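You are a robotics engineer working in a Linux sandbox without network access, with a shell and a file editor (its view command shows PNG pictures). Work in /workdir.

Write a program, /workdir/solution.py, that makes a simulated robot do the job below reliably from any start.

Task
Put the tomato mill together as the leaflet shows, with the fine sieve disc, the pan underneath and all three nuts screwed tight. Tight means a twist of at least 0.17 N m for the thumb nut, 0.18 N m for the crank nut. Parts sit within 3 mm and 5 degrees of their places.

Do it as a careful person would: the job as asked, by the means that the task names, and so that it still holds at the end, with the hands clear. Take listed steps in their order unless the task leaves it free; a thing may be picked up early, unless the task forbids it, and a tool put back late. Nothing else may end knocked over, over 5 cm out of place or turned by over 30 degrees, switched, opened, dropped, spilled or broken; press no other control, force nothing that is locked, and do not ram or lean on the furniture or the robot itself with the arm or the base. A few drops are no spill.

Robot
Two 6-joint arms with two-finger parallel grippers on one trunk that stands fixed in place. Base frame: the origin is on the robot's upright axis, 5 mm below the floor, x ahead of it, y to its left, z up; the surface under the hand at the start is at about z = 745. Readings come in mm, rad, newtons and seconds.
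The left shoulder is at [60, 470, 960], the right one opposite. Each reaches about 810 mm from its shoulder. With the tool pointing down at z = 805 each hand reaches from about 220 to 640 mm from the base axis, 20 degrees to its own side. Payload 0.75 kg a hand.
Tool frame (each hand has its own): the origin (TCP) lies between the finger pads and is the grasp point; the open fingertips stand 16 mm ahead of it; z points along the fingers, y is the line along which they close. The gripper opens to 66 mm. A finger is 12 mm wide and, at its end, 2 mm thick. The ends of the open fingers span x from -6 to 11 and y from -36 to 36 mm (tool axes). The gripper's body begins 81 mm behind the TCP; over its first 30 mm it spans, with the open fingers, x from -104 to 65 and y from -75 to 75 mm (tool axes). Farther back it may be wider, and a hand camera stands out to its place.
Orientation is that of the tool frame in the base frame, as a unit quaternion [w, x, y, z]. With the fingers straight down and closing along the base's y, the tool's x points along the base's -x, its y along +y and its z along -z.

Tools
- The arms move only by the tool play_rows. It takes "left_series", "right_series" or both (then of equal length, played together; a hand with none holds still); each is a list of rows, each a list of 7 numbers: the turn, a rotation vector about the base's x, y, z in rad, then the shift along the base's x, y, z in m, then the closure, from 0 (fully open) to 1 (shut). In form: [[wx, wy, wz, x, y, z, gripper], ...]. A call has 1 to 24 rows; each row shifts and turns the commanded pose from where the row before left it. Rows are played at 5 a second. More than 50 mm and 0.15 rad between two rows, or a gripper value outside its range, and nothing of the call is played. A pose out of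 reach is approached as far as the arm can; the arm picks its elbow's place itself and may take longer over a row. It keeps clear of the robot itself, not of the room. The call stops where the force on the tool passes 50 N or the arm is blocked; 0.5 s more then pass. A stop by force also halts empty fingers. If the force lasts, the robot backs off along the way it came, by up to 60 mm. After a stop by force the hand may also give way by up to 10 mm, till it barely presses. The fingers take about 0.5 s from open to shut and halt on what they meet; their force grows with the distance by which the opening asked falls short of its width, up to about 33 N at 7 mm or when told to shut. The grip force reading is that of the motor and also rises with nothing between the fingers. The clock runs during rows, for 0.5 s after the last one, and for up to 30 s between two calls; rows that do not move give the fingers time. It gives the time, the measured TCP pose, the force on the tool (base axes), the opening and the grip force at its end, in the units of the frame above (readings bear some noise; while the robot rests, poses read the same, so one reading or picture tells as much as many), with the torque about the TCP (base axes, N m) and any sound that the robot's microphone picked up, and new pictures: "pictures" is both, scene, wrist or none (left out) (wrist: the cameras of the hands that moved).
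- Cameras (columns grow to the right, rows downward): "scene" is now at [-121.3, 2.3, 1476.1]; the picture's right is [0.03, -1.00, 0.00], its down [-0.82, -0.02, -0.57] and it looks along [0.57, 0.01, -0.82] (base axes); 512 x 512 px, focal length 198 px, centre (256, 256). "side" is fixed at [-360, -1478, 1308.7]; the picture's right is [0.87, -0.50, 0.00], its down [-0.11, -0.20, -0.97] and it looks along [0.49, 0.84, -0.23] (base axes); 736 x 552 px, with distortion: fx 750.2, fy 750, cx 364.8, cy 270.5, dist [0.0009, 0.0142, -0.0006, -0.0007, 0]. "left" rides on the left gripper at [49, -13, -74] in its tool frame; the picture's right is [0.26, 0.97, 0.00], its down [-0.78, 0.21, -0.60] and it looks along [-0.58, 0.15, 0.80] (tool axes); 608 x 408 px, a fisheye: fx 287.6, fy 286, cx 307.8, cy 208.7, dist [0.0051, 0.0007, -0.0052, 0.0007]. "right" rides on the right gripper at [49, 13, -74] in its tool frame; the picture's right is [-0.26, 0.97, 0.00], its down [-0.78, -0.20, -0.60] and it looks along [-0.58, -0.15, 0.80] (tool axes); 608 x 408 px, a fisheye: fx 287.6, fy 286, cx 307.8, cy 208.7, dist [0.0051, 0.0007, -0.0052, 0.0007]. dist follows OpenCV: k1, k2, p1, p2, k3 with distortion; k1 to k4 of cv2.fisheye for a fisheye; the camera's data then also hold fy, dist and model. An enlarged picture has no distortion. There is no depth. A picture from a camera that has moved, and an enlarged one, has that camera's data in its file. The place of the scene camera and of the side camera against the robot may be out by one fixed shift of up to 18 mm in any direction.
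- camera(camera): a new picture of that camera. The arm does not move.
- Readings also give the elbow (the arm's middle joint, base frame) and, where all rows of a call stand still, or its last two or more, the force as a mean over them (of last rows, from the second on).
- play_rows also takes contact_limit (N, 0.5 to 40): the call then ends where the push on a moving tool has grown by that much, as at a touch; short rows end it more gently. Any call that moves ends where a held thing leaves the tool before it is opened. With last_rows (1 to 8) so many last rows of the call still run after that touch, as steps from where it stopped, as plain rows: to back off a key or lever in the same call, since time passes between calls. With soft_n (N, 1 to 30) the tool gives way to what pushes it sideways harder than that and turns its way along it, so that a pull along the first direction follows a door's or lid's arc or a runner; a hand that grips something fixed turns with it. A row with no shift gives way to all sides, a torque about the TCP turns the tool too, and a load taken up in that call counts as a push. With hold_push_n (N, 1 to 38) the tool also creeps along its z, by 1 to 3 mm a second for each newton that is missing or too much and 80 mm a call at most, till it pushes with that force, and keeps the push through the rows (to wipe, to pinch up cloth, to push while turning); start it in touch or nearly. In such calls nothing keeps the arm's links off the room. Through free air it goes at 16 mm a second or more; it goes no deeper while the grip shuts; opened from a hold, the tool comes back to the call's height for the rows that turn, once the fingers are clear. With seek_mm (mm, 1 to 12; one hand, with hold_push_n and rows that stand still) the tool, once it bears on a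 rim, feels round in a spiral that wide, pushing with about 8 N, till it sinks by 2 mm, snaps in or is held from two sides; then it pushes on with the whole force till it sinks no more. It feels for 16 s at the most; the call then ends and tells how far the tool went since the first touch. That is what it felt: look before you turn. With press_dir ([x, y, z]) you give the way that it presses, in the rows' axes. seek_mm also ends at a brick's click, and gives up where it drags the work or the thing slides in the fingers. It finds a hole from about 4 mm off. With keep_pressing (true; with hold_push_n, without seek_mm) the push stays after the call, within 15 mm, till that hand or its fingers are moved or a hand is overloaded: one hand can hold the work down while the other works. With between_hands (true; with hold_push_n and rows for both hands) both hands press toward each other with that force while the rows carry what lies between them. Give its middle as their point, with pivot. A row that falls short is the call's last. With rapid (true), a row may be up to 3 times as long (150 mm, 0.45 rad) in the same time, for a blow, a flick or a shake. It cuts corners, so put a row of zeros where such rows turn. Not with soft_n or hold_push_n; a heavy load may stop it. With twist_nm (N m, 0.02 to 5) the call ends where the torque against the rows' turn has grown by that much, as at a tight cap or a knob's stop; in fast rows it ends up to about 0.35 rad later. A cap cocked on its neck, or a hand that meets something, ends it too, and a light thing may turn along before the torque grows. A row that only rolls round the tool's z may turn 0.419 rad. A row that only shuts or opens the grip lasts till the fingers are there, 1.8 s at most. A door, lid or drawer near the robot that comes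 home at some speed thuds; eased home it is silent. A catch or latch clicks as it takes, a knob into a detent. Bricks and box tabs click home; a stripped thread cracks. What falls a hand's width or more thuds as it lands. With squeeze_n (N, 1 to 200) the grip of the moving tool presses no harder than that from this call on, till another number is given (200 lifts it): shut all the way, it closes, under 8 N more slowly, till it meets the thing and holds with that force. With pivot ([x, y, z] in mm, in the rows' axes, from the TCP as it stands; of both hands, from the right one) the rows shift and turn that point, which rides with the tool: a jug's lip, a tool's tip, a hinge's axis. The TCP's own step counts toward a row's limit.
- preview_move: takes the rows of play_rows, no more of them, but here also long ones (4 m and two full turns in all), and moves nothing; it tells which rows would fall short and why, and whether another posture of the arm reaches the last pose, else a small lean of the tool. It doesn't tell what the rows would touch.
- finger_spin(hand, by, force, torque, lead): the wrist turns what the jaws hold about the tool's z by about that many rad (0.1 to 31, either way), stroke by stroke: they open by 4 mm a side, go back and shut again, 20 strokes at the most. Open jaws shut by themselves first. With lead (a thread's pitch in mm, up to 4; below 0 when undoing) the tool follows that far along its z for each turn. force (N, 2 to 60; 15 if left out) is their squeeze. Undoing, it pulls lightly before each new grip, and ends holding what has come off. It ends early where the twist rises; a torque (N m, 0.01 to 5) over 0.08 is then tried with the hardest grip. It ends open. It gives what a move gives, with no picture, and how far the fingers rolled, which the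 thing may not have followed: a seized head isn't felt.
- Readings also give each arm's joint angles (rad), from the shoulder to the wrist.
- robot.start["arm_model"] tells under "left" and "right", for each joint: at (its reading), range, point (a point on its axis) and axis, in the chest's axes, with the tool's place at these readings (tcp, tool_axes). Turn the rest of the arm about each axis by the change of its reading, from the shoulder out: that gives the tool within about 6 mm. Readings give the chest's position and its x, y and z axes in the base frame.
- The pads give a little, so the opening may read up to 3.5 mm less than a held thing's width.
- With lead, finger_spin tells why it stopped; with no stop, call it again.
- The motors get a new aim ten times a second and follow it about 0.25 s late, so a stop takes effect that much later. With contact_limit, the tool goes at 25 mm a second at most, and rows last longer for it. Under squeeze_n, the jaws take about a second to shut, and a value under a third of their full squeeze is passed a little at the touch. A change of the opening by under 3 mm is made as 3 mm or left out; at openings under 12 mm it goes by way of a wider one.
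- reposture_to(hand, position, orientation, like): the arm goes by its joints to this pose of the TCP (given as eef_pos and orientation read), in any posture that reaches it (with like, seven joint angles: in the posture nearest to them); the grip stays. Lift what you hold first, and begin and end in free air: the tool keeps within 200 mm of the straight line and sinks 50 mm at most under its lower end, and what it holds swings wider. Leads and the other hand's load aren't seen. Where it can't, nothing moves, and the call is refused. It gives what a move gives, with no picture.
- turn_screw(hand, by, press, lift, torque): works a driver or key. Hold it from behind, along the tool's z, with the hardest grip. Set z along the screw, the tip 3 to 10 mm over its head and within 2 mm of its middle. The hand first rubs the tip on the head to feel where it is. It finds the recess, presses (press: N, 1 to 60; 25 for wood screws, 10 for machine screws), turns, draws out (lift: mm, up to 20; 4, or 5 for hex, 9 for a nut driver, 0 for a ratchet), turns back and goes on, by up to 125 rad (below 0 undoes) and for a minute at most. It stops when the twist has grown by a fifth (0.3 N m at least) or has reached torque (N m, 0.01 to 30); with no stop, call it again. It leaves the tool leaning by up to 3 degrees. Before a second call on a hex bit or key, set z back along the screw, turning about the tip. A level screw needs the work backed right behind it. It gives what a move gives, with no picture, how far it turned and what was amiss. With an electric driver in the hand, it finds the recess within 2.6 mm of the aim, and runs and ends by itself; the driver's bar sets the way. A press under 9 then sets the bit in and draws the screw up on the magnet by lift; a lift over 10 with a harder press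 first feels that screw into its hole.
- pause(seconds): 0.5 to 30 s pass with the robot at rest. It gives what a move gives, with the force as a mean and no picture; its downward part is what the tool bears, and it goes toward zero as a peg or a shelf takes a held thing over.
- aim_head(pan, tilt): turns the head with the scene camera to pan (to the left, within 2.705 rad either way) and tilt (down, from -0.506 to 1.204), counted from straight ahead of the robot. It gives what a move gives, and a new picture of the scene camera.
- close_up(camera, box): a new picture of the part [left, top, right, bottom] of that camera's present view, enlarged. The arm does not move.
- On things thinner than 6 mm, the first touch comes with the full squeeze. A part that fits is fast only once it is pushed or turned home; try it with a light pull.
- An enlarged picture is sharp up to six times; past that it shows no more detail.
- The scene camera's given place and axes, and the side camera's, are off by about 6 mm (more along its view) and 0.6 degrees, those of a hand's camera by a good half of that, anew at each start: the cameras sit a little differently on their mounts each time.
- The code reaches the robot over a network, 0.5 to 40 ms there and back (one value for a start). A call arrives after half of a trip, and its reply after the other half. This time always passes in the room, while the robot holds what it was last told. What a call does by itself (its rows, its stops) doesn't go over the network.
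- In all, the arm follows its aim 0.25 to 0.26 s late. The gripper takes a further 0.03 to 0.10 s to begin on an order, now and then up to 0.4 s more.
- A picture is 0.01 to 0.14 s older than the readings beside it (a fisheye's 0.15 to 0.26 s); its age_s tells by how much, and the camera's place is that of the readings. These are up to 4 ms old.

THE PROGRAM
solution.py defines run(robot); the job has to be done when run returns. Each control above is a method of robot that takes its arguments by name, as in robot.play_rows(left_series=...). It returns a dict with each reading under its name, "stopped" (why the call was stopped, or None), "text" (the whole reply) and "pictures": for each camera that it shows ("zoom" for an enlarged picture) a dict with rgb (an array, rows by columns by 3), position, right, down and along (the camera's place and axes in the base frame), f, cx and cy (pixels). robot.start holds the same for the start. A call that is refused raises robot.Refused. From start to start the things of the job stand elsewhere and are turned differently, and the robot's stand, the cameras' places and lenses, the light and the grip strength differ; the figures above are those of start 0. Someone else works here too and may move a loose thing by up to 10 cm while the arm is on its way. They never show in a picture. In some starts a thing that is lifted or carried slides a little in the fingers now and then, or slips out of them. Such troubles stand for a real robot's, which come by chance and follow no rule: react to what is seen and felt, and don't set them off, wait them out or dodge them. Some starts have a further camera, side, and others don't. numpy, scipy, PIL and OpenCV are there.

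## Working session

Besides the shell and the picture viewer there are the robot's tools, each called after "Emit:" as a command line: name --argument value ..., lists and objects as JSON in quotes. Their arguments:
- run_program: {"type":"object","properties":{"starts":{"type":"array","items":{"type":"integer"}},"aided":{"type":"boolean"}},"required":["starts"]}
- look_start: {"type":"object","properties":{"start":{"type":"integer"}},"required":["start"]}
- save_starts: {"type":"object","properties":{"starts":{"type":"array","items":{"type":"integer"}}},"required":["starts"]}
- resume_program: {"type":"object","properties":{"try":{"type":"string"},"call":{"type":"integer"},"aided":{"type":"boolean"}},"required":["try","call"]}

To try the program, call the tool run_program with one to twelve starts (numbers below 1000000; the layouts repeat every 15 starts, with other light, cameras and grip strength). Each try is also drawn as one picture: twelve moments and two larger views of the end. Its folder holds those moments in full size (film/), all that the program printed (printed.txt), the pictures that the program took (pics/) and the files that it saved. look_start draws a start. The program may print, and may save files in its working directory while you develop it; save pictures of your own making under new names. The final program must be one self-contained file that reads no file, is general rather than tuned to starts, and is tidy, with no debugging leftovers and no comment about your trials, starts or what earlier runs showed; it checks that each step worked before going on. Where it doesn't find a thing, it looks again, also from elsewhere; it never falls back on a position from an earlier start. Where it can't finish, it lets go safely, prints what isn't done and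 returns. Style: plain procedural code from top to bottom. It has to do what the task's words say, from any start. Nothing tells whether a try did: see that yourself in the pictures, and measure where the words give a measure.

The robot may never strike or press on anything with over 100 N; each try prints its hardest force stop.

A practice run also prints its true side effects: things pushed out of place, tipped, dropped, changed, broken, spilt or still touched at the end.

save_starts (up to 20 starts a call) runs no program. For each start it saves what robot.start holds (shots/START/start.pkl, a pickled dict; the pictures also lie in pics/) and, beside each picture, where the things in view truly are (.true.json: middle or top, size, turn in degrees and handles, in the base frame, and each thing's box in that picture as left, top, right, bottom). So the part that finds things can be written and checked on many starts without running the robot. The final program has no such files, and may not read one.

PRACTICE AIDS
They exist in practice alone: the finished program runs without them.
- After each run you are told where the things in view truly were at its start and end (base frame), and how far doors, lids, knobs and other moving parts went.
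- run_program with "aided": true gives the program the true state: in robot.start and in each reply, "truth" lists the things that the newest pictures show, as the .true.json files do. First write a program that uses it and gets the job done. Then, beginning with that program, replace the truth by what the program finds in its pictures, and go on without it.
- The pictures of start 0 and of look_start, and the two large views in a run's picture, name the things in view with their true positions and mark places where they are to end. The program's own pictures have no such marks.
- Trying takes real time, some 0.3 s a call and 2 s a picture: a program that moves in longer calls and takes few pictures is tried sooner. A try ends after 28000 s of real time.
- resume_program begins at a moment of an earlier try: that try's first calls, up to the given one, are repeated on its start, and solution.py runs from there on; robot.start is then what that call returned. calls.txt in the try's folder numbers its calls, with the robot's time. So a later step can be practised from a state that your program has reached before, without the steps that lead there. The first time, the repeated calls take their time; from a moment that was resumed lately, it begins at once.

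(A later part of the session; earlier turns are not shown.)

```bash
cd /workdir && cat src/10_arm.py src/20_camera.py
```

```text
import itertools

import cv2
import numpy as np
from scipy.optimize import least_squares
from scipy.spatial import ConvexHull
from scipy.spatial.transform import Rotation

HANDS = ('left', 'right')
CAMERAS = HANDS + ('scene',)
SIDE = {'left': 1, 'right': -1}
UP = np.array([0., 0., 1.])
LEVEL = np.eye(3)[:2]
MIDDLE = np.array([480., 0., 745.])

# The arms, in mm.
SHOULDER = {hand: np.array([60., 470. * SIDE[hand], 960.]) for hand in HANDS}
UPPER_ARM = np.array([59.55, 0., 300.])
FOREARM, WRIST = 300., 199.8

# What the program knows: the robot, its newest readings, the calibration and where the things are.
S = {}


class Trouble(Exception):
    """A step did not work out."""


# ---------------------------------------------------------------- poses (4 x 4 matrices, mm)

def shift(x, y=None, z=None):
    T = np.eye(4)
    T[:3, 3] = x if y is None else (x, y, z)
    return T


def turn(vector):
    T = np.eye(4)
    T[:3, :3] = cv2.Rodrigues(np.array(vector, float))[0]
    return T


def rx(degrees):
    return turn([np.radians(degrees), 0, 0])


def ry(degrees):
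    return turn([0, np.radians(degrees), 0])


def rz(degrees):
    return turn([0, 0, np.radians(degrees)])


def inv(T):
    return np.linalg.inv(T)


def norm(v):
    return np.linalg.norm(v, axis=-1)


def unit(v):
    return v / np.maximum(norm(v), 1e-9)[..., None]


def apply(T, points):
    return np.asarray(points, float) @ T[:3, :3].T + T[:3, 3]


def wrap(degrees, period=360):
    return (degrees + period / 2) % period - period / 2


def bearing(v):
    return np.degrees(np.arctan2(v[1], v[0]))


def yaw_of(T):
    return bearing([T[0, 0] + T[1, 1], T[1, 0] - T[0, 1]])


def heading_of(T):
    return bearing(T[:3, 2] - T[:3, 0])


def tilt_of(T):
    return np.degrees(np.arccos(np.clip(T[2, 2], -1, 1)))


def between(A, B):
    """The turn and the shift, along the base's axes, that lead from A to B."""
    return np.r_[Rotation.from_matrix(B[:3, :3] @ A[:3, :3].T).as_rotvec(), B[:3, 3] - A[:3, 3]]


def stepped(T, step):
    """T turned about its own origin and shifted, along the base's axes."""
    N = turn(step[:3]) @ T
    N[:3, 3] = T[:3, 3] + step[3:6]
    return N


def raised(T, height):
    return shift(0, 0, height) @ T


def tool_pose(point, heading, lean=0., roll=0.):
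    """The tool at a point. Its camera looks toward the heading and its fingers lean that way; then it rolls."""
    return shift(point) @ rz(heading) @ ry(-lean) @ rz(roll) @ ry(180)


# ---------------------------------------------------------------- kinematics

def forward(hand, q):
    a = np.degrees(q)
    return (shift(SHOULDER[hand]) @ rz(a[0]) @ ry(a[1]) @ shift(UPPER_ARM) @ ry(a[2]) @ shift(0, 0, FOREARM)
            @ rz(a[3]) @ ry(a[4]) @ rz(a[5]) @ shift(0, 0, WRIST))


def inverse(hand, T):
    wrist = T[:3, 3] - WRIST * T[:3, 2] - SHOULDER[hand]
    upper, crook = norm(UPPER_ARM), np.arctan2(UPPER_ARM[0], UPPER_ARM[2])
    bend = np.arccos(np.clip((wrist @ wrist - upper ** 2 - FOREARM ** 2) / (2 * upper * FOREARM), -1, 1))
    waist = np.arctan2(wrist[1], wrist[0])
    shoulder = (np.arctan2(norm(wrist[:2]), wrist[2]) - crook
                - np.arctan2(FOREARM * np.sin(bend), upper + FOREARM * np.cos(bend)))
    M = (turn([0, 0, waist]) @ turn([0, shoulder + bend + crook, 0])).T @ T
    return np.array([waist, shoulder, bend + crook, np.arctan2(M[1, 2], M[0, 2]),
                     np.arccos(np.clip(M[2, 2], -1, 1)), np.arctan2(M[2, 1], -M[2, 0])])


def true_pose(hand, q):
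    """Where the tool truly is when the joints read q."""
    return S['base'][hand] @ forward(hand, q + S['offsets'][hand])


def joints_for(hand, T):
    """What the joints read when the tool truly is at T."""
    return inverse(hand, inv(S['base'][hand]) @ T) - S['offsets'][hand]


def reachable(hand, T):
    q = joints_for(hand, T)
    return q[1] < 1.17 and 0.5 < q[2] < 2.9 and abs(q[3]) < 2 and 0.35 < q[4] < 2.12 and abs(q[5]) < 3


def strain(hand, T):
    """How far the elbow is straighter than is good for fine moves, in rad."""
    return max(0.9 - joints_for(hand, T)[2], 0)


def slack(q):
    """How far the command leads each joint while it turns backward and forward, from weight and friction."""
    load = 1.3 * np.cos(q[1]) + 6.6 * np.sin(q[1]) + 3.9 * np.sin(q[1] + q[2])
    return np.array([[-1.5, -3 - 3.7 * load, -16, -3, -4, -3], [1.5, -2, -3, 3, 4, 3]]) / 1000


def read_pose(hand):
    w, x, y, z = S['now'][hand + '_orientation']
    return shift(S['now'][hand + '_eef_pos']) @ turn(Rotation.from_quat([x, y, z, w]).as_rotvec())


def joints(hand):
    return inverse(hand, read_pose(hand))


def tool(hand):
    return true_pose(hand, joints(hand))


def gap(hand):
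    return S['now'][hand + '_finger_gap']


def bears_down(hand):
    """Whether the hand pushes on something below it, by more than the joints' friction makes out."""
    return S['now'][hand + '_ft_force'][2] > 7


# ---------------------------------------------------------------- moving

def send(hand, rows, **options):
    try:
        S['now'] = S['robot'].play_rows(**{hand + '_series': rows}, **options)
    except S['robot'].Refused as refusal:
        raise Trouble('the %s arm refused to move: %s' % (hand, refusal))
    return S['now']['stopped'] or 'out of reach' * ('out of reach' in S['now']['text'])


def play(hand, aims, rest=0, **options):
    """Commands a series of joint angles, a row or more each, and notes how far the joints stay behind.
    A stretched arm's shoulder goes slowly, or its effort would read as a force on the tool."""
    last = forward(hand, joints(hand) + S['lag'][hand])
    rows = []
    for q in aims:
        pose, before = forward(hand, q), inverse(hand, last)
        step = between(last, pose)
        effort = abs(q[1] - before[1]) / max(min(q[2], before[2]) ** 3, 0.6) * min(1 + S['stops'] / 2, 3)
        count = int(max(norm(step[:3]) / 0.148, norm(step[3:]) / 49, effort / 0.018)) + 1
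        rows += [np.r_[step[:3] / count, step[3:] / count / 1000, S['closure'][hand]].tolist()] * count
        last = pose
    rows += [[0.] * 6 + [S['closure'][hand]]] * rest
    for first in range(0, len(rows), 24):
        stopped = send(hand, rows[first:first + 24], **options)
        if stopped:
            S['lag'][hand] = slack(joints(hand)).mean(0)
            S['stops'] += 'force' in stopped
            raise Trouble('the %s arm stopped: %s' % (hand, stopped))
    S['lag'][hand] = inverse(hand, last) - joints(hand)


def move(hand, *poses, speed=30., rest=0, straight=True, touching=False):
    """Goes through the poses at so many mm a row, in straight lines or by its joints, leading each by its slack."""
    last = tool(hand)
    path = [joints(hand)]
    for pose in poses:
        step, start = between(last, pose), path[-1]
        change = joints_for(hand, pose) - start
        angle = norm(step[:3]) if straight else abs(change).max()
        count = int(max(norm(step[3:]) / speed, angle / min(0.125, speed / 120))) + 1
        shares = list(np.arange(1, count + 1) / count)
        if norm(step[3:]) / count > 10:
            shares[-1:] = [1 - 0.4 / count, 1 - 0.1 / count, 1]
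        path += [joints_for(hand, stepped(last, step * k)) if straight else start + change * k for k in shares]
        last = pose
    lead, aims = S['lag'][hand], []
    for before, q in zip(path, path[1:]):
        lead = np.clip(lead + (q - before) * [1, 6, 2, 1, 1, 1], *slack(q))
        aims.append(q + lead)
    play(hand, aims, rest)
    if not touching:
        S['lag'][hand] += 0.6 * (np.clip(S['lag'][hand], *slack(path[-1])) - S['lag'][hand])


def relax(hand):
    """Takes the push off what the hand touches."""
    q = joints(hand)
    play(hand, [q + slack(q).mean(0)])


def eased(hand, T, axis=None):
    """The pose, leaned about an axis or away from the shoulder, as little as brings it within easy reach."""
    axis = np.cross(unit((T[:3, 3] - SHOULDER[hand]) * [1, 1, 0]), UP) if axis is None else axis
    poses = [stepped(T, np.r_[axis * np.radians(lean), 0, 0, 0]) for lean in sorted(range(-70, 70, 2), key=abs)]
    poses = [pose for pose in poses if reachable(hand, pose)]
    if not poses:
        raise Trouble('the %s arm cannot reach there' % hand)
    return min(poses, key=lambda pose: max(strain(hand, pose), 0.1))


def travel(hand, goal, height, speed=35.):
    """Goes up to a height over the table, across, and down to the goal."""
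    start, end = (eased(hand, raised(T, max(S['table'] + height - T[2, 3], 0))) for T in (tool(hand), goal))
    if start[2, 3] > tool(hand)[2, 3] + 3:
        move(hand, start, speed=speed)
    move(hand, end, speed=speed, straight=False)
    if end[2, 3] > goal[2, 3]:
        move(hand, goal, speed=speed)


def jacobian(hand, point):
    here = tool(hand) @ shift(point)
    return np.array([between(here, true_pose(hand, joints(hand) + 1e-4 * e) @ shift(point)) / 1e-4
                     for e in np.eye(6)]).T


def correction(J, error, weights):
    """The change of the joints that takes an error out. The shoulder sticks, so the others make it."""
    return np.linalg.lstsq(J * weights[:, None] * [1, 0, 1, 1, 1, 1], error * weights, rcond=1e-9)[0]


def nudge(hand, change):
    """Turns the joints by a little, keeping any push."""
    q, lag = joints(hand), S['lag'][hand]
    back, ahead = slack(q)
    lead = np.clip(lag + change * [1, 3, 1, 1, 1, 1], np.minimum(back, lag), np.maximum(ahead, lag))
    play(hand, [q + change + lead])


def settle(hand, goal, within=0.7, height=1.2, tilt=0.8, point=(0, 0, 0), tries=7):
    """Trims the tool onto the goal."""
    weights = 1 / np.r_[np.radians([tilt, tilt, tilt / 2]), within, within, height]
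    for attempt in range(tries):
        error = between(tool(hand) @ shift(point), goal @ shift(point))
        if max(norm(part) for part in np.split(error * weights, [3, 5])) < 1:
            break
        J = jacobian(hand, point)
        change = correction(J, error, weights)
        if norm((error - J @ change) * weights) > 0.8 and attempt < tries - 2:
            move(hand, goal, speed=3)
        else:
            nudge(hand, 0.7 * change)


def roll(hand, angle, step=0.41, **options):
    """Rolls the wrist alone, to an angle; tells whether it got there."""
    aim = joints(hand) + S['lag'][hand]
    count = int(abs(angle - aim[5]) / step) + 1
    row = np.r_[forward(hand, aim)[:3, 2] * (angle - aim[5]) / count, 0, 0, 0, S['closure'][hand]].tolist()
    stopped = any(send(hand, [row] * min(count - first, 24), **options) for first in range(0, count, 24))
    S['lag'][hand] = slack(aim).mean(0) if stopped else np.r_[aim[:5], angle] - joints(hand)
    return not stopped


def jaws(hand, opening, squeeze=200):
    """Opens the fingers to so many mm, or shuts them at 0."""
    S['closure'][hand] = float(np.clip(1 - opening / 66, 0, 1))
    play(hand, [], rest=2, squeeze_n=squeeze)
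    return gap(hand)


# ---------------------------------------------------------------- cameras

def given_place(picture):
    axes = np.c_[picture['right'], picture['down'], picture['along']]
    return shift(picture['position']) @ turn(Rotation.from_matrix(axes).as_rotvec())


def camera_place(camera, given):
    """Where a camera truly is, from where it is said to be."""
    if camera == 'scene':
        return S['base'][camera] @ given
    mount = S['mount'][camera]
    return true_pose(camera, inverse(camera, given @ inv(mount))) @ mount @ S['askew'][camera]


def snap(camera, box):
    picture = S['robot'].close_up(camera=camera, box=[int(round(v)) for v in box])['pictures']['zoom']
    given = given_place(picture)
    return {'camera': camera, 'rgb': np.ascontiguousarray(picture['rgb'], np.uint8), 'f': picture['f'],
            'centre': np.array([picture['cx'], picture['cy']]) - 0.5,
            'given': given, 'place': camera_place(camera, given),
            'hands': [(tool(hand), gap(hand)) for hand in HANDS]}


def look(camera, point, radius):
    """An enlarged picture of what lies within the radius round a point."""
    lens = S['lens'][camera]
    given = given_place(lens) if camera == 'scene' else read_pose(camera) @ S['mount'][camera]
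    x, y, z = apply(inv(camera_place(camera, given)), point)
    if camera == 'scene':
        middle, half = np.array([x, y]) / z, radius / z
    else:
        middle, half = unit(np.array([x, y])) * np.arctan2(np.hypot(x, y), z), np.arctan(radius / norm([x, y, z]))
    size = np.array(lens['rgb'].shape[1::-1])
    half = np.clip(half * lens['f'], size[0] / 12, size[1] / 2 - 4)
    middle = np.clip(middle * lens['f'] + [lens['cx'], lens['cy']], half, size - half)
    return snap(camera, np.r_[middle - half, middle + half])


def scene_tiles():
    lens = S['lens']['scene']
    size = 2 * round(lens['f'] / 4)
    corners = [np.round([lens['cx'] + i * size, lens['cy'] + j * size]) for j in (-1, 0) for i in (-1.5, -0.5, 0.5)]
    return [snap('scene', np.r_[corner, corner + size]) for corner in corners]


def survey():
    """One large picture of the whole table, from enlarged pictures of the scene camera."""
    tiles = scene_tiles()
    return dict(tiles[0], rgb=np.vstack([np.hstack([tile['rgb'] for tile in row]) for row in (tiles[:3], tiles[3:])]))


def project(view, points):
    local = (points - view['place'][:3, 3]) @ view['place'][:3, :3]
    return local[..., :2] / np.maximum(local[..., 2:], 1.) * view['f'] + view['centre']


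def rays(view, pixels):
    flat = (np.atleast_2d(pixels) - view['centre']) / view['f']
    return unit(np.c_[flat, np.ones(len(flat))]) @ view['place'][:3, :3].T


# ---------------------------------------------------------------- calibration

def parked(hand):
    return tool_pose([300, 480 * SIDE[hand], 1060], 0)


def matched_spots(views):
    """Pairs of pictures, with the pixels at which both show the same spots."""
    sift = cv2.SIFT_create(1800, contrastThreshold=0.008, enable_precise_upscale=True)
    found, pairs = [], []
    for view in views:
        dark = (cv2.GaussianBlur(view['rgb'].max(2), (0, 0), 2) < 75).astype(np.uint8)
        robot = cv2.dilate(cv2.erode(dark, np.ones((15, 15))), np.ones((31, 31)))
        keys, marks = sift.detectAndCompute(cv2.cvtColor(view['rgb'], cv2.COLOR_RGB2GRAY), 1 - robot)
        if len(keys) > 20:
            found.append((view, np.array([key.pt for key in keys]), np.sqrt(marks / marks.sum(1, keepdims=True))))
    for index, (a, pixels_a, marks_a) in enumerate(found):
        for b, pixels_b, marks_b in found[:index]:
            if a['camera'] == b['camera'] == 'scene':
                continue
            alike = marks_a @ marks_b.T
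            own, partner = np.arange(len(alike)), alike.argmax(1)
            best, mutual = alike.max(1), alike.argmax(0)[partner] == own
            alike[own, partner] = 0
            clear = mutual & (1 - best < 0.6 * (1 - alike.max(1)))
            if clear.sum() < 16:
                continue
            at_a, at_b = pixels_a[clear], pixels_b[partner[clear]]
            agree = cv2.findEssentialMat((at_a - a['centre']) / a['f'], (at_b - b['centre']) / b['f'], np.eye(3),
                                         cv2.RANSAC, 0.999, 0.004)[1]
            if agree is not None and agree.sum() >= 14:
                pairs.append((a, b, at_a[agree.ravel() > 0], at_b[agree.ravel() > 0]))
    return pairs


def table_plane(pairs):
    """The lowest level that many matched spots lie on, as its slopes and its height in the middle of the work."""
    spots = []
    for a, b, at_a, at_b in pairs:
        ray_a, ray_b = rays(a, at_a), rays(b, at_b)
        across = np.cross(ray_a, ray_b)
        reach = (np.cross(b['place'][:3, 3] - a['place'][:3, 3], ray_b) * across).sum(1) / (norm(across) ** 2 + 1e-12)
        spots += list((a['place'][:3, 3] + reach[:, None] * ray_a)[norm(across) > 0.25])
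    spots = np.array(spots)
    spots = spots[(norm(spots[:, :2] - MIDDLE[:2]) < 600) & (abs(spots[:, 2] - MIDDLE[2]) < 40)]
    terms = np.c_[spots[:, :2] - MIDDLE[:2], np.ones(len(spots))]
    _, cell, crowd = np.unique(spots[:, :2] // 30, axis=0, return_inverse=True, return_counts=True)
    weights = 1 / (crowd[cell.ravel()] + 2)
    slopes = np.linspace(-0.012, 0.012, 13)
    planes = np.array([(a, b, z) for a in slopes for b in slopes for z in np.arange(-30, 30) + MIDDLE[2]])
    scores = [weights @ (np.exp(-0.5 * above ** 2) - 3. * (abs(above + 10) < 3))
              for above in (spots[:, 2] - terms @ plane for plane in planes)]
    plane = planes[np.argmax(scores)]
    for _ in range(5):
        near = np.sqrt(weights) * np.exp(-0.15 * (spots[:, 2] - terms @ plane) ** 2)
        plane = np.linalg.lstsq(terms * near[:, None], spots[:, 2] * near, rcond=None)[0]
    return plane


def solve_calibration(views):
    """Finds how the arms stand, their joints' offsets and the cameras' seats that make all pictures agree."""
    pairs = matched_spots(views)
    for camera in CAMERAS:
        if sum(len(at) for a, b, at, _ in pairs if camera in (a['camera'], b['camera'])) < 150:
            raise Trouble('the %s camera shows too little to calibrate by' % camera)
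    pivots = (MIDDLE, MIDDLE, S['lens']['scene']['position'])
    spread = np.r_[[0.015, 0.015, 0.02, 12, 12, 12] * 3, [1e-6, 0.01, 0.015, 0.05, 0.05, 0.05] * 2,
                   [0.006, 0.006, 0.006, 3, 3, 6] * 2]

    def misses(x):
        values = (x * spread).reshape(7, 6)
        S['base'] = {camera: stepped(shift(pivot), step) @ inv(shift(pivot))
                     for camera, pivot, step in zip(CAMERAS, pivots, values)}
        S['offsets'] = dict(zip(HANDS, values[3:]))
        S['askew'] = {hand: stepped(np.eye(4), step) for hand, step in zip(HANDS, values[5:])}
        for view in views:
            view['place'] = camera_place(view['camera'], view['given'])
        out = [np.repeat(x / 3, 16)]
        for hand in HANDS:
            usual = tool_pose([400, 250 * SIDE[hand], 850], 0)
            out.append(np.repeat((true_pose(hand, inverse(hand, usual)) - usual)[:3, 3] / 8, 16))
        for a, b, at_a, at_b in pairs:
            base = unit(a['place'][:3, 3] - b['place'][:3, 3])
            ray_a, ray_b = rays(a, at_a), rays(b, at_b)
            across_a, across_b = np.cross(base, ray_a), np.cross(base, ray_b)
            out.append((across_a * ray_b).sum(1) / np.hypot(norm(across_a), norm(across_b)) / 0.001)
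        return np.concatenate(out)

    x = least_squares(misses, np.zeros(len(spread)), loss='soft_l1', f_scale=3, max_nfev=8).x
    x = least_squares(misses, x, loss='cauchy', max_nfev=12).x
    if np.median(abs(misses(x))) > 1.5:
        raise Trouble('the pictures do not agree on a calibration')
    rise_x, rise_y, S['table'] = table_plane(pairs)
    for camera in CAMERAS:
        S['base'][camera] = shift(MIDDLE) @ turn([-rise_y, rise_x, 0]) @ shift(-MIDDLE) @ S['base'][camera]
    print('  calib', len(pairs), np.degrees([rise_x, rise_y]), S['table'])  # DEV


def calibration_views(hand, drift):
    """Pictures of the work from postures that move every joint."""
    views = []
    for x, y, z, heading, lean, roll in (
            (330, 400, 1000, -25, 10, 0), (440, 400, 940, -25, 0, -55), (480, 300, 960, -25, 20, -80),
            (470, 220, 990, -30, 20, 50), (400, 300, 930, 20, 0, 0), (330, 250, 900, -35, 15, 25),
            (300, 120, 930, -70, 15, 80), (290, 30, 970, -55, 0, 30), (350, 130, 1000, -20, 25, -25),
            (400, 230, 1020, -50, -10, 0)):
        side = SIDE[hand]
        move(hand, tool_pose([x - drift, y * side, z + drift], heading * side, lean, roll * side), speed=40, rest=3)
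        views.append(snap(hand, [104, 4, 504, 404]))
    move(hand, parked(hand), speed=45)
    return views


def calibrate(robot):
    S.update(robot=robot, now=robot.start, lens=dict(robot.start['pictures']), closure=dict.fromkeys(HANDS, 0.),
             base=dict.fromkeys(CAMERAS, np.eye(4)), offsets=dict.fromkeys(HANDS, np.zeros(6)),
             askew=dict.fromkeys(HANDS, np.eye(4)))
    S['lag'] = {hand: slack(joints(hand)).mean(0) for hand in HANDS}
    S['mount'] = {hand: inv(read_pose(hand)) @ given_place(S['lens'][hand]) for hand in HANDS}
    for hand in HANDS:
        move(hand, parked(hand), speed=45)
    S['lens']['scene'] = robot.aim_head(pan=0., tilt=0.85)['pictures']['scene']
    views = []
    for drift in (0, 15, 30):
        views += calibration_views('left', drift) + calibration_views('right', drift)
        try:
            solve_calibration(views + scene_tiles())
            return views
        except Trouble as trouble:
            print(trouble)
    raise Trouble('the arms and cameras could not be calibrated')
```

```bash
cd /workdir && cat src/60_handle.py
```

```text
# ---------------------------------------------------------------- measuring things

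# How far a fit may turn and shift the mill, a part that stands on the level, and one that lies in the mill.
ON_TABLE = [0.03, 0.03, 3, 5, 5, 0.1]
STANDING = [0.1, 0.1, 5, 5, 5, 0.15]
LYING = [2, 2, 3, 3, 3, 1]
EYES = {'left': ('left',), 'right': HANDS}


def on_mill(height, y=0.):
    return S['mill'] @ shift(0, y * S['scale'], height * S['scale'])


def on_part(name, height, above=0.):
    """An upright pose at, or straight above, a point on the axis of a part that is already fitted."""
    T = S['mill'] @ S['fitted'][name]
    return shift(apply(sized(T), height * UP) + above * S['scale'] * UP) @ rz(yaw_of(T))


def the_work():
    """The mill with the parts on it, and the robot's own platform beside it."""
    return ([(SHAPES[name], S['mill'] @ T) for name, T in dict(S['fitted'], frame=np.eye(4)).items()]
            + [(PLATFORM, shift(180, 0, 783))])


def in_the_way(name):
    """What may hide a thing: the work, the parts in the hands and the one last let go."""
    loose = [(S['holding'][hand], tool(hand) @ T) for hand, T in S['held'].items()] + S['let go']
    things = the_work() + [(SHAPES[other], T) for other, T in loose]
    return [(shape, T) for shape, T in things if shape is not SHAPES[name]]


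def look_at(camera, name, T, margin):
    return look(camera, middle_of(name, T), norm(corners(name, T) - middle_of(name, T)).max() + margin)


def best_fit(views, name, guesses, spread, least=0.):
    """Fits a thing from several guesses, of which the first is preferred. Gives what fit gives."""
    window = {'frame': 2.5, 'spring': 0.8}.get(name, 1.5)
    fits = [fit(views, SHAPES[name], T, spread, in_the_way(name), window) for T in guesses]
    found, T = max(fits, key=lambda fitted: fitted[0] + (0.1 if name == 'spring' else 0.04) * (fitted is fits[0]))
    print('  see', name, [v['id'] for v in views], *['%.2f' % f for f, _ in fits], ps(T if name == 'frame' or norm((T - S['mill'])[:2, 3]) > 100 else inv(S['mill']) @ T))  # DEV
    if found < least:
        raise Trouble('the %s is not where it was expected' % name)
    return found, T


def scanned(views, name, T, reach, angle=0, levels=()):
    """The likeliest pose of a thing within so many mm and degrees of a pose, or on other levels there."""
    poses = turned(T, [0] if name in ROUND else range(-angle, angle + 1, 2))
    poses += [raised(pose, z - T[2, 3]) for pose in poses for z in levels if abs(z - T[2, 3]) > 2]
    return scan(views, SHAPES[name], poses, reach, max(reach / 16, 0.5), in_the_way(name))[1]


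def see(cameras, name, T, spread, reach=0, angle=0, least=0.4):
    """The pose of a thing that is within so many mm and degrees of where it is expected."""
    views = [look_at(camera, name, T, 8 + reach) for camera in cameras]
    return best_fit(views, name, [T, scanned(views, name, T, reach, angle)], spread, least)[1]


def see_mill(camera, reach=12, angle=6):
    S['mill'] = see([camera], 'frame', S['mill'], ON_TABLE, reach, angle)


def see_mill_from_both_sides():
    """The left camera finds the mill from its post. Where the right one sees it well too, the arms are squared."""
    see_mill('left', 20, 16)
    views = [look_at('right', 'frame', S['mill'], 8)]
    found, T = best_fit(views, 'frame', [S['mill'], scanned(views, 'frame', S['mill'], 6)], [0.01, 0.01, 0.01, 2, 2, 0.01])
    if found > 0.62:
        S['mill'], S['base']['left'] = T, T @ inv(S['mill']) @ S['base']['left']


def find_mill():
    """Finds the mill again, with the arms out of the way."""
    view = survey()
    seen = search(view, 'frame', standing('frame', range(-128, 41, 8)), [S['mill'][:3, 3]], 250)
    fits = []
    for S['mill'] in [S['mill']] + likeliest('frame', seen, 2):
        S['mill'] = scanned([view], 'frame', S['mill'], 24, 6)
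        fits.append(best_fit([view], 'frame', [S['mill']], ON_TABLE))
    S['mill'] = max(fits, key=lambda fitted: fitted[0])[1]
    see_mill('scene', 3, 0)


def see_held(hand):
    """Measures how the part sits in the fingers, between which it can slide and pivot."""
    name, T = S['holding'][hand], tool(hand) @ S['held'][hand]
    views = [look_at(camera, name, T, 14) for camera in EYES[hand]]
    pads, spread = tool(hand) @ shift(0, 0, 8), [1.5, 1.5, 1.5, 0.7, 0.7, 0.7]
    poses = [pads @ ry(angle) @ inv(pads) @ T for angle in range(-24, 25, 2)]
    slid = scan(views, SHAPES[name], poses, 10, 0.8, in_the_way(name), pads[:3, 0:3:2].T)[1]
    found, fitted = best_fit(views, name, [T, slid], spread)
    if found < 0.6:
        honed = [hone(views, name, guess, 8, 6)[1] for guess in (T, slid)]
        found, fitted = best_fit(views, name, [fitted] + honed, spread)
    print('  held', name, ps(inv(T) @ fitted), gap(hand))  # DEV
    if found < 0.48 or not holds(hand):
        raise Trouble('the %s does not sit in the fingers as it should' % name)
    S['held'][hand] = inv(tool(hand)) @ fitted


def watch():
    """Posts the left hand where its camera sees the mill's top from the side, and squares it with the mill."""
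    post = S['mill'] @ tool_pose([-190, 0, 240], 5, 61)
    if norm((post - tool('left'))[:3, 3]) > 25:
        jaws('left', 66)
        travel('left', post, OVER_ALL)
        play('left', [], rest=2)
        T = see(['left'], 'frame', S['mill'], [0.5, 0.5, 1, 3, 3, 3], 5, least=0.5)
        S['base']['left'] = S['mill'] @ inv(T) @ S['base']['left']


# ---------------------------------------------------------------- picking and placing

OVER_ALL = 250

# Where the pads grip each part, how wide it is there, the headings that the tool may have, and its greatest lean.
ANY_WAY = range(0, 360, 10)
GRIPS = {'pan': ([-112, 0, 33], 15.8, [0], 45),
         'disc': ([0, 0, 12.5], 17.1, ANY_WAY, 10),
         'rotor': ([0, 0, 71], 11.3, ANY_WAY, 60),
         'spring': ([0, 0, 25], 17.7, ANY_WAY, 55),
         'bar': ([0, 0, 5], 24.5, [90, -90], 40),
         'thumb nut': ([0, 0, 10.5], 23.6, ANY_WAY, 55),
         'crank': ([0, 0, 10], 20.2, [-10, 0, 10, 20], 45),
         'knob': ([-58.1, 0, 22], 20.7, ANY_WAY, 60),
         'crank nut': ([0, 0, 11], 24.7, ANY_WAY, 55)}


def grip_on(place, heading, lean):
    return tool_pose(np.multiply(GRIPS[place][0], S['scale']), heading, lean) @ shift(0, 0, -8)


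def wall_grip(angle, radius, height, lean, roll):
    """A pinch on a round wall that flares by about the lean."""
    return rz(angle) @ tool_pose(np.array([radius, 0, height]) * S['scale'], 180, lean, roll)


def workable(hand, T):
    return reachable(hand, T) and reachable(hand, raised(T, 50)) and abs(joints_for(hand, T)[5]) < 2.8


def hand_points(pose, opening):
    """Points all over the fingers and the gripper's body."""
    finger = np.vstack([np.linspace((tip, 1, 16), (root, y, -45), 24) for tip, root in ((-3, -22), (7.5, 25))
                        for y in (19, 38)]) + [0, opening / 2, 0]
    body = np.mgrid[-104:66:8, -75:76:10, -141:-80:30].reshape(3, -1).T
    return apply(pose, np.vstack([finger, finger * [1, -1, 1], body]))


def near_work(points, margin):
    return any((apply(inv(sized(T)), points) @ planes[:, :3].T + planes[:, 3] < margin).all(1).any()
               for shape, T in the_work() for kind, planes, _ in shape if kind == 'solid')


def clear(hand, pose, opening):
    """Whether a hand there, with its wrist and forearm, stays off the table and the work."""
    waist, shoulder = np.degrees(joints_for(hand, pose)[:2])
    elbow = SHOULDER[hand] + apply(rz(waist) @ ry(shoulder), UPPER_ARM)
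    arm = np.r_[apply(pose, np.outer(range(-270, -120, 20), UP)), np.linspace(apply(pose, -WRIST * UP), elbow, 12)]
    points = hand_points(pose, opening)
    return points[:, 2].min() > S['table'] and not near_work(arm, 50) and not near_work(points, 3)


def facing(hand, name, seat, grip):
    """The seat, turned to suit the arm if the part may be turned any way."""
    if name not in ROUND + ('rotor',):
        return seat
    straight = seat @ rz(bearing(seat[:3, 3] - SHOULDER[hand]) - heading_of(seat @ grip))
    return next((T for T in turned(straight, range(0, -50, -5)) if workable(hand, T @ grip)), straight)


def awkwardness(hand, pose):
    """After a grip that failed, the wrist prefers another side."""
    return 25 * strain(hand, raised(pose, 30)) + abs(joints_for(hand, pose)[5] - (0, 1, -1)[S['missed'] % 3]) ** 3 / 5


def grips(hand, name, T, place, leans):
    """The ways to take a part as it lies, each as its cost and the tool's pose against the part."""
    floor = min(corners(name, T)[:, 2].min(), S['table'] + BOARD * S['scale'])
    for lean, heading in itertools.product(leans, GRIPS[place][2]):
        pose = T @ grip_on(place, heading, lean)
        if pose[2, 2] < -0.45 and abs(pose[2, 1]) < 0.6:
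            lift = max(floor + 2 - hand_points(pose, GRIPS[place][1] + 16)[:, 2].min(), 0)
            pose = raised(pose, lift)
            if (lift < 5 or apply(pose, 16 * UP)[2] < floor + 9) and workable(hand, pose):
                yield lean / 12 + lift / 2 + 4 * abs(pose[2, 1]) + awkwardness(hand, pose), inv(T) @ pose


def choose_grip(hand, name, T, seat, free):
    """The grip that best suits both where the part lies and where it goes, or None."""
    options = []
    for cost, grip in grips(hand, name, T, name, range(0, GRIPS[name][3] + 1, 5)):
        end = facing(hand, name, seat, grip) @ grip
        if workable(hand, end) and reachable(hand, raised(end, free)):
            options.append((cost + awkwardness(hand, end), grip))
    options.sort(key=lambda option: option[0])
    return next((grip for _, grip in options if clear(hand, T @ grip, GRIPS[name][1] + 16)), None)


def holds(hand):
    return hand in S['held'] and abs(gap(hand) - S['width'][hand]) < 4


def holding_at(hand, T):
    """The tool's pose when its part is at T."""
    return T @ inv(S['held'][hand])


def approach(hand, pose, distance=70):
    """Brings the open hand to rest short of a pose."""
    goal = eased(hand, pose @ shift(0, 0, -distance))
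    jaws(hand, 66)
    near = norm((goal - tool(hand))[:2, 3]) < 20 and tool(hand)[2, 3] > pose[2, 3] + 15
    travel(hand, goal, 0 if near else OVER_ALL)
    play(hand, [], rest=1)


def close_in(hand, name, T, grip):
    """Comes up to a part and measures it from two sides on the way."""
    hovers = [T @ grip @ rz(angle) for angle in (60, -60, 30, -30) if name != 'pan']
    hovers = [pose for pose in hovers if workable(hand, pose @ shift(0, 0, -70)) and clear(hand, pose @ shift(0, 0, -50), 76)]
    approach(hand, (hovers + [T @ grip])[0])
    spread = STANDING if T[2, 3] < S['table'] + 25 and tilt_of(T) < 3 else LYING
    views = [look_at(hand, name, T, 20)]
    levels = [S['table'] + z * S['scale'] for z in {0, BOARD, SEARCH[name][0]} if spread is STANDING]
    guesses = [scanned(views, name, T, 16, 6, others) for others in ([], levels)]
    T = best_fit(views, name, guesses + [T], spread, 0.42)[1]
    move(hand, T @ grip @ shift(0, 0, -30), speed=20, rest=1)
    views.append(look_at(hand, name, T, 12))
    sight = unit(middle_of(name, T) - views[0]['place'][:3, 3])
    poses = [shift(sight * depth) @ T for depth in range(-13, 14)]
    guesses = [scan(views, SHAPES[name], poses[k:k + 9], 0.7, 0.7, in_the_way(name))[1] for k in (9, 0, 18)]
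    T = best_fit(views, name, [T] + guesses, spread[:5] + [1])[1]
    best_fit(views[1:], name, [T], spread, 0.42)
    return above_table(name, T)


def grasp(hand, name, T, grip, width):
    """Shuts the fingers on a part and notes how they hold it."""
    T = close_in(hand, name, T, grip)
    goal = T @ grip
    jaws(hand, width + 16)
    move(hand, goal, speed=8)
    if bears_down(hand):
        goal = raised(goal, np.clip((tool(hand) - goal)[2, 3] + 1, 0, 3))
    settle(hand, goal, 1, 1.5, 1.2)
    blocked = norm((tool(hand) - goal)[:3, 3]) > 4
    print('  at grip', name, round(180 - tilt_of(grip)), joints(hand).round(2), between(T @ grip, tool(hand))[3:].round(1))  # DEV
    if not blocked:
        jaws(hand, 0, 12)
    if blocked or abs(jaws(hand, 0) - width * S['scale'] + 1) > 3:
        S['missed'] += 1
        raise Trouble('the fingers did not get round the %s' % name)
    S['let go'] = []
    S['held'][hand], S['holding'][hand], S['width'][hand], S['taken from'][hand] = inv(tool(hand)) @ T, name, gap(hand), T


def pick_up(hand, name, T, grip, width):
    grasp(hand, name, T, grip, width)
    move(hand, raised(tool(hand), 50), speed=7)


def lay_out(hand, name, T, seat, free):
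    """Lays a part that cannot be fitted as it lies on the open table, or in its place, turned so that it can."""
    place = 'knob' if name == 'crank' and tilt_of(T) > 45 else name
    width = GRIPS[place][1]
    options = sorted(grips(hand, name, T, place, range(0, 181, 5)), key=lambda option: option[0])
    options = [grip for _, grip in options if clear(hand, T @ grip, width + 16)]
    spots = [(300, 240 * SIDE[hand], S['table']), (*middle_of(name, T)[:2], corners(name, T)[:, 2].min()),
             (305, 400 * SIDE[hand], S['table'])]
    for tilt, spot, direction in itertools.product((0, 90) if name in ROUND else (0,), spots, range(-20, 340, 20)):
        rest = shift(spot) @ resting(name, rz(direction) @ ry(tilt))
        goals = ((rest @ rz(90 - bearing(grip[:3, 1])) if name in ROUND else rest, grip) for grip in options)
        plan = next(((goal, grip) for goal, grip in goals
                     if (goal @ grip)[2, 2] < 0 and workable(hand, goal @ grip) and clear(hand, goal @ grip, width + 12)), None)
        if plan and choose_grip(hand, name, rest, seat, free) is not None:
            print('  lay out', name, tilt, spot, direction, round(180 - tilt_of(plan[1])))  # DEV
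            pick_up(hand, name, T, plan[1], width)
            return put_down(hand, plan[0])
    raise Trouble('the %s cannot be taken as it lies' % name)


def take(hand, name, seat, free=0):
    """Picks a part up by a grip that suits its seat, unless the hand has it already."""
    if hand not in S['held']:
        T = find(hand, name)
        grip = choose_grip(hand, name, T, seat, free)
        if grip is None:
            lay_out(hand, name, T, seat, free)
            raise Trouble('the %s had to be laid out anew' % name)
        pick_up(hand, name, T, grip, GRIPS[name][1])


def lower(hand, seat):
    """Lowers the held part straight onto its seat, with a light push; where it catches, rubs it round a little.
    Gives its height over the seat."""
    weights = 1 / np.r_[np.radians([0.8, 0.8, 0.3]), 0.4, 0.4, 1]
    lowest, stalls, rubs = np.inf, 0, 0
    while True:
        error = between(tool(hand) @ S['held'][hand], seat)
        height, J = -error[5], jacobian(hand, S['held'][hand][:3, 3])
        trace(np.degrees(error[:3]).round(1), error[3:].round(1), S['now'][hand + '_ft_force'], stalls)  # DEV
        stalls += 1
        if height < lowest - (1.8 if rubs else 0.9):
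            if rubs and lowest > 4:
                see_held(hand)
                seat = shift(*np.clip(-error[3:5], -2, 2), 0) @ seat
            lowest, stalls, rubs = height, 0, 0
        if norm(error[3:5]) > 7 or rubs > 3 or stalls > 12:
            print('  caught', round(height, 1), error[3:5].round(1), stalls)  # DEV
            return max(height, norm(error[3:5]))
        if height < -3 or (height < 1.2 and stalls > 1) or (height < 2.8 and rubs):
            print('  lowered', round(height, 1), error[3:5].round(1), stalls)  # DEV
            return height
        if stalls > 2 and bears_down(hand):
            rubs += 1
            if rubs == 1: print('  rub at', round(height, 1))  # DEV
            aim, arm = joints(hand) + S['lag'][hand], {'crank': 25, 'bar': 120}.get(S['holding'][hand], np.inf)
            offsets = circle(0.6 + 1.1 * rubs, 0, count=12)
            steps = np.c_[0 * offsets[:, :2], offsets[np.arange(13) * 3 % 12, 1] / arm, offsets]
            play(hand, [aim + correction(J, step, weights) for step in steps] + [aim])
        else:
            sink = -1.4 * inv(J)[:, 5] * ([0, 1, 1, 0, 0, 0] if stalls else 1) * (not stalls or not bears_down(hand))
            nudge(hand, sink + 0.7 * correction(J, error * [1, 1, 1, 1, 1, 0], weights))


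def insert(hand, seat, height, within):
    """Lowers the held part from a height onto its seat. Where it catches, lifts it, looks again and aims a little aside."""
    for aside in np.r_[np.zeros((2, 3)), circle(1.4, 0, count=4)[:4]]:
        move(hand, holding_at(hand, raised(seat(), height)), speed=6, rest=1)
        see_held(hand)
        height = lower(hand, shift(aside) @ seat())
        if height < within:
            return
        height += 7
    raise Trouble('the %s catches on its way down' % S['holding'][hand])


def let_go(hand, opening=0):
    relax(hand)
    if hand in S['held']:
        S['let go'] = [(S['holding'][hand], tool(hand) @ S['held'].pop(hand))]
    jaws(hand, gap(hand) + 12)
    if opening:
        jaws(hand, opening)


def put_down(hand, T):
    travel(hand, holding_at(hand, raised(T, 45)), OVER_ALL)
    if S['holding'][hand] not in ('rotor', 'spring'):
        move(hand, holding_at(hand, raised(T, 10)), speed=8)
    lower(hand, T)
    let_go(hand)
    S['loose'].setdefault(S['holding'][hand], []).insert(0, T)


def park(hand):
    """Draws a hand out of the work and parks it, with the part that it holds."""
    if norm((tool(hand) - parked(hand))[:3, 3]) > 30:
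        if not holds(hand):
            let_go(hand)
            move(hand, tool(hand) @ shift(0, 0, -40), speed=15)
        travel(hand, parked(hand), OVER_ALL + 50 * holds(hand))


def clear_away():
    """Puts back what the hands hold and parks them."""
    for hand in HANDS[::-1]:
        if holds(hand):
            put_down(hand, S['taken from'][hand])
        park(hand)


# ---------------------------------------------------------------- moving the mill

def see_gripped_mill(hand, grip):
    """Finds the mill, which can pivot between the fingers that hold it. The camera sees it only from the right ear."""
    pivot = shift(*tool(hand)[:2, 3], S['table']) @ rz(yaw_of(tool(hand) @ inv(grip)))
    guesses = [T @ shift(*-grip[:2, 3], 0) for T in turned(pivot, range(-24, 25, 2))]
    S['mill'] = guesses[len(guesses) // 2]
    if grip[1, 3] < 0:
        views = [look_at(hand, 'frame', S['mill'], 40)]
        guess = scan(views, SHAPES['frame'], guesses, 12, 2, in_the_way('frame'))[1]
        S['mill'] = best_fit(views, 'frame', [guess], ON_TABLE, 0.25)[1]


def slide_mill(hand, grip, width, stops):
    """Takes hold of the mill and slides it over the table, through the given poses."""
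    def holding(T):
        return eased(hand, T @ grip, (T @ grip)[:3, 1])

    start = holding(S['mill'])
    jaws(hand, 66)
    travel(hand, eased(hand, start @ shift(0, 0, -50)), OVER_ALL)
    play(hand, [], rest=1)
    see_mill(hand)
    start = holding(S['mill'])
    jaws(hand, width + 26)
    move(hand, start, speed=10)
    settle(hand, start, 1.5, 2, 2)
    if abs(jaws(hand, 0) - width) > 4:
        raise Trouble('the fingers did not get hold of the mill')
    for stop in stops:
        aim = stop
        for _ in range(2 if stop is stops[-1] else 1):
            move(hand, *[holding(stepped(S['mill'], between(S['mill'], aim) * k)) for k in np.linspace(0.2, 1, 5)],
                 speed=7, rest=3, touching=True)
            see_gripped_mill(hand, grip)
            miss = between(S['mill'], stop)
            if norm(miss[3:]) < 8 and abs(miss[2]) < 0.09:
                break
            aim = stepped(aim, 0.7 * miss)
    park(hand)
    find_mill()


def fetch_mill():
    """Brings the mill to where an upright tool reaches all of it, its open front toward the left arm."""
    work = shift(285, -38, S['table']) @ rz(-92)
    for _ in range(5):
        mill, miss = S['mill'], between(S['mill'], work)
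        if norm(miss[3:]) < (28 if S['fitted'] else 15) and abs(miss[2]) < (0.3 if S['fitted'] else 0.15):
            return
        clear_away()
        unturned = abs(yaw_of(mill)) < 45
        if unturned and mill[0, 3] > 330:
            slide_mill('left', wall_grip(165, 73.9, 146.6, 22, -90), 5.5,
                       [mill @ shift((290 - mill[0, 3]) / mill[0, 0], 0, 0)])
        else:
            sideways = [shift(miss[3:] + [10, -10, 0]) @ mill] if unturned and norm(miss[3:]) > 30 else []
            ears = np.array([[0, -85, 147], [0, 85, 147]])[:1 if unturned else 2] * S['scale']
            ear = ears[norm(apply(work, ears) - apply(mill, ears)).argmax()]
            slide_mill('right', tool_pose(ear, 90), 24 * S['scale'], sideways + [work])
    raise Trouble('the mill could not be brought within reach')
```

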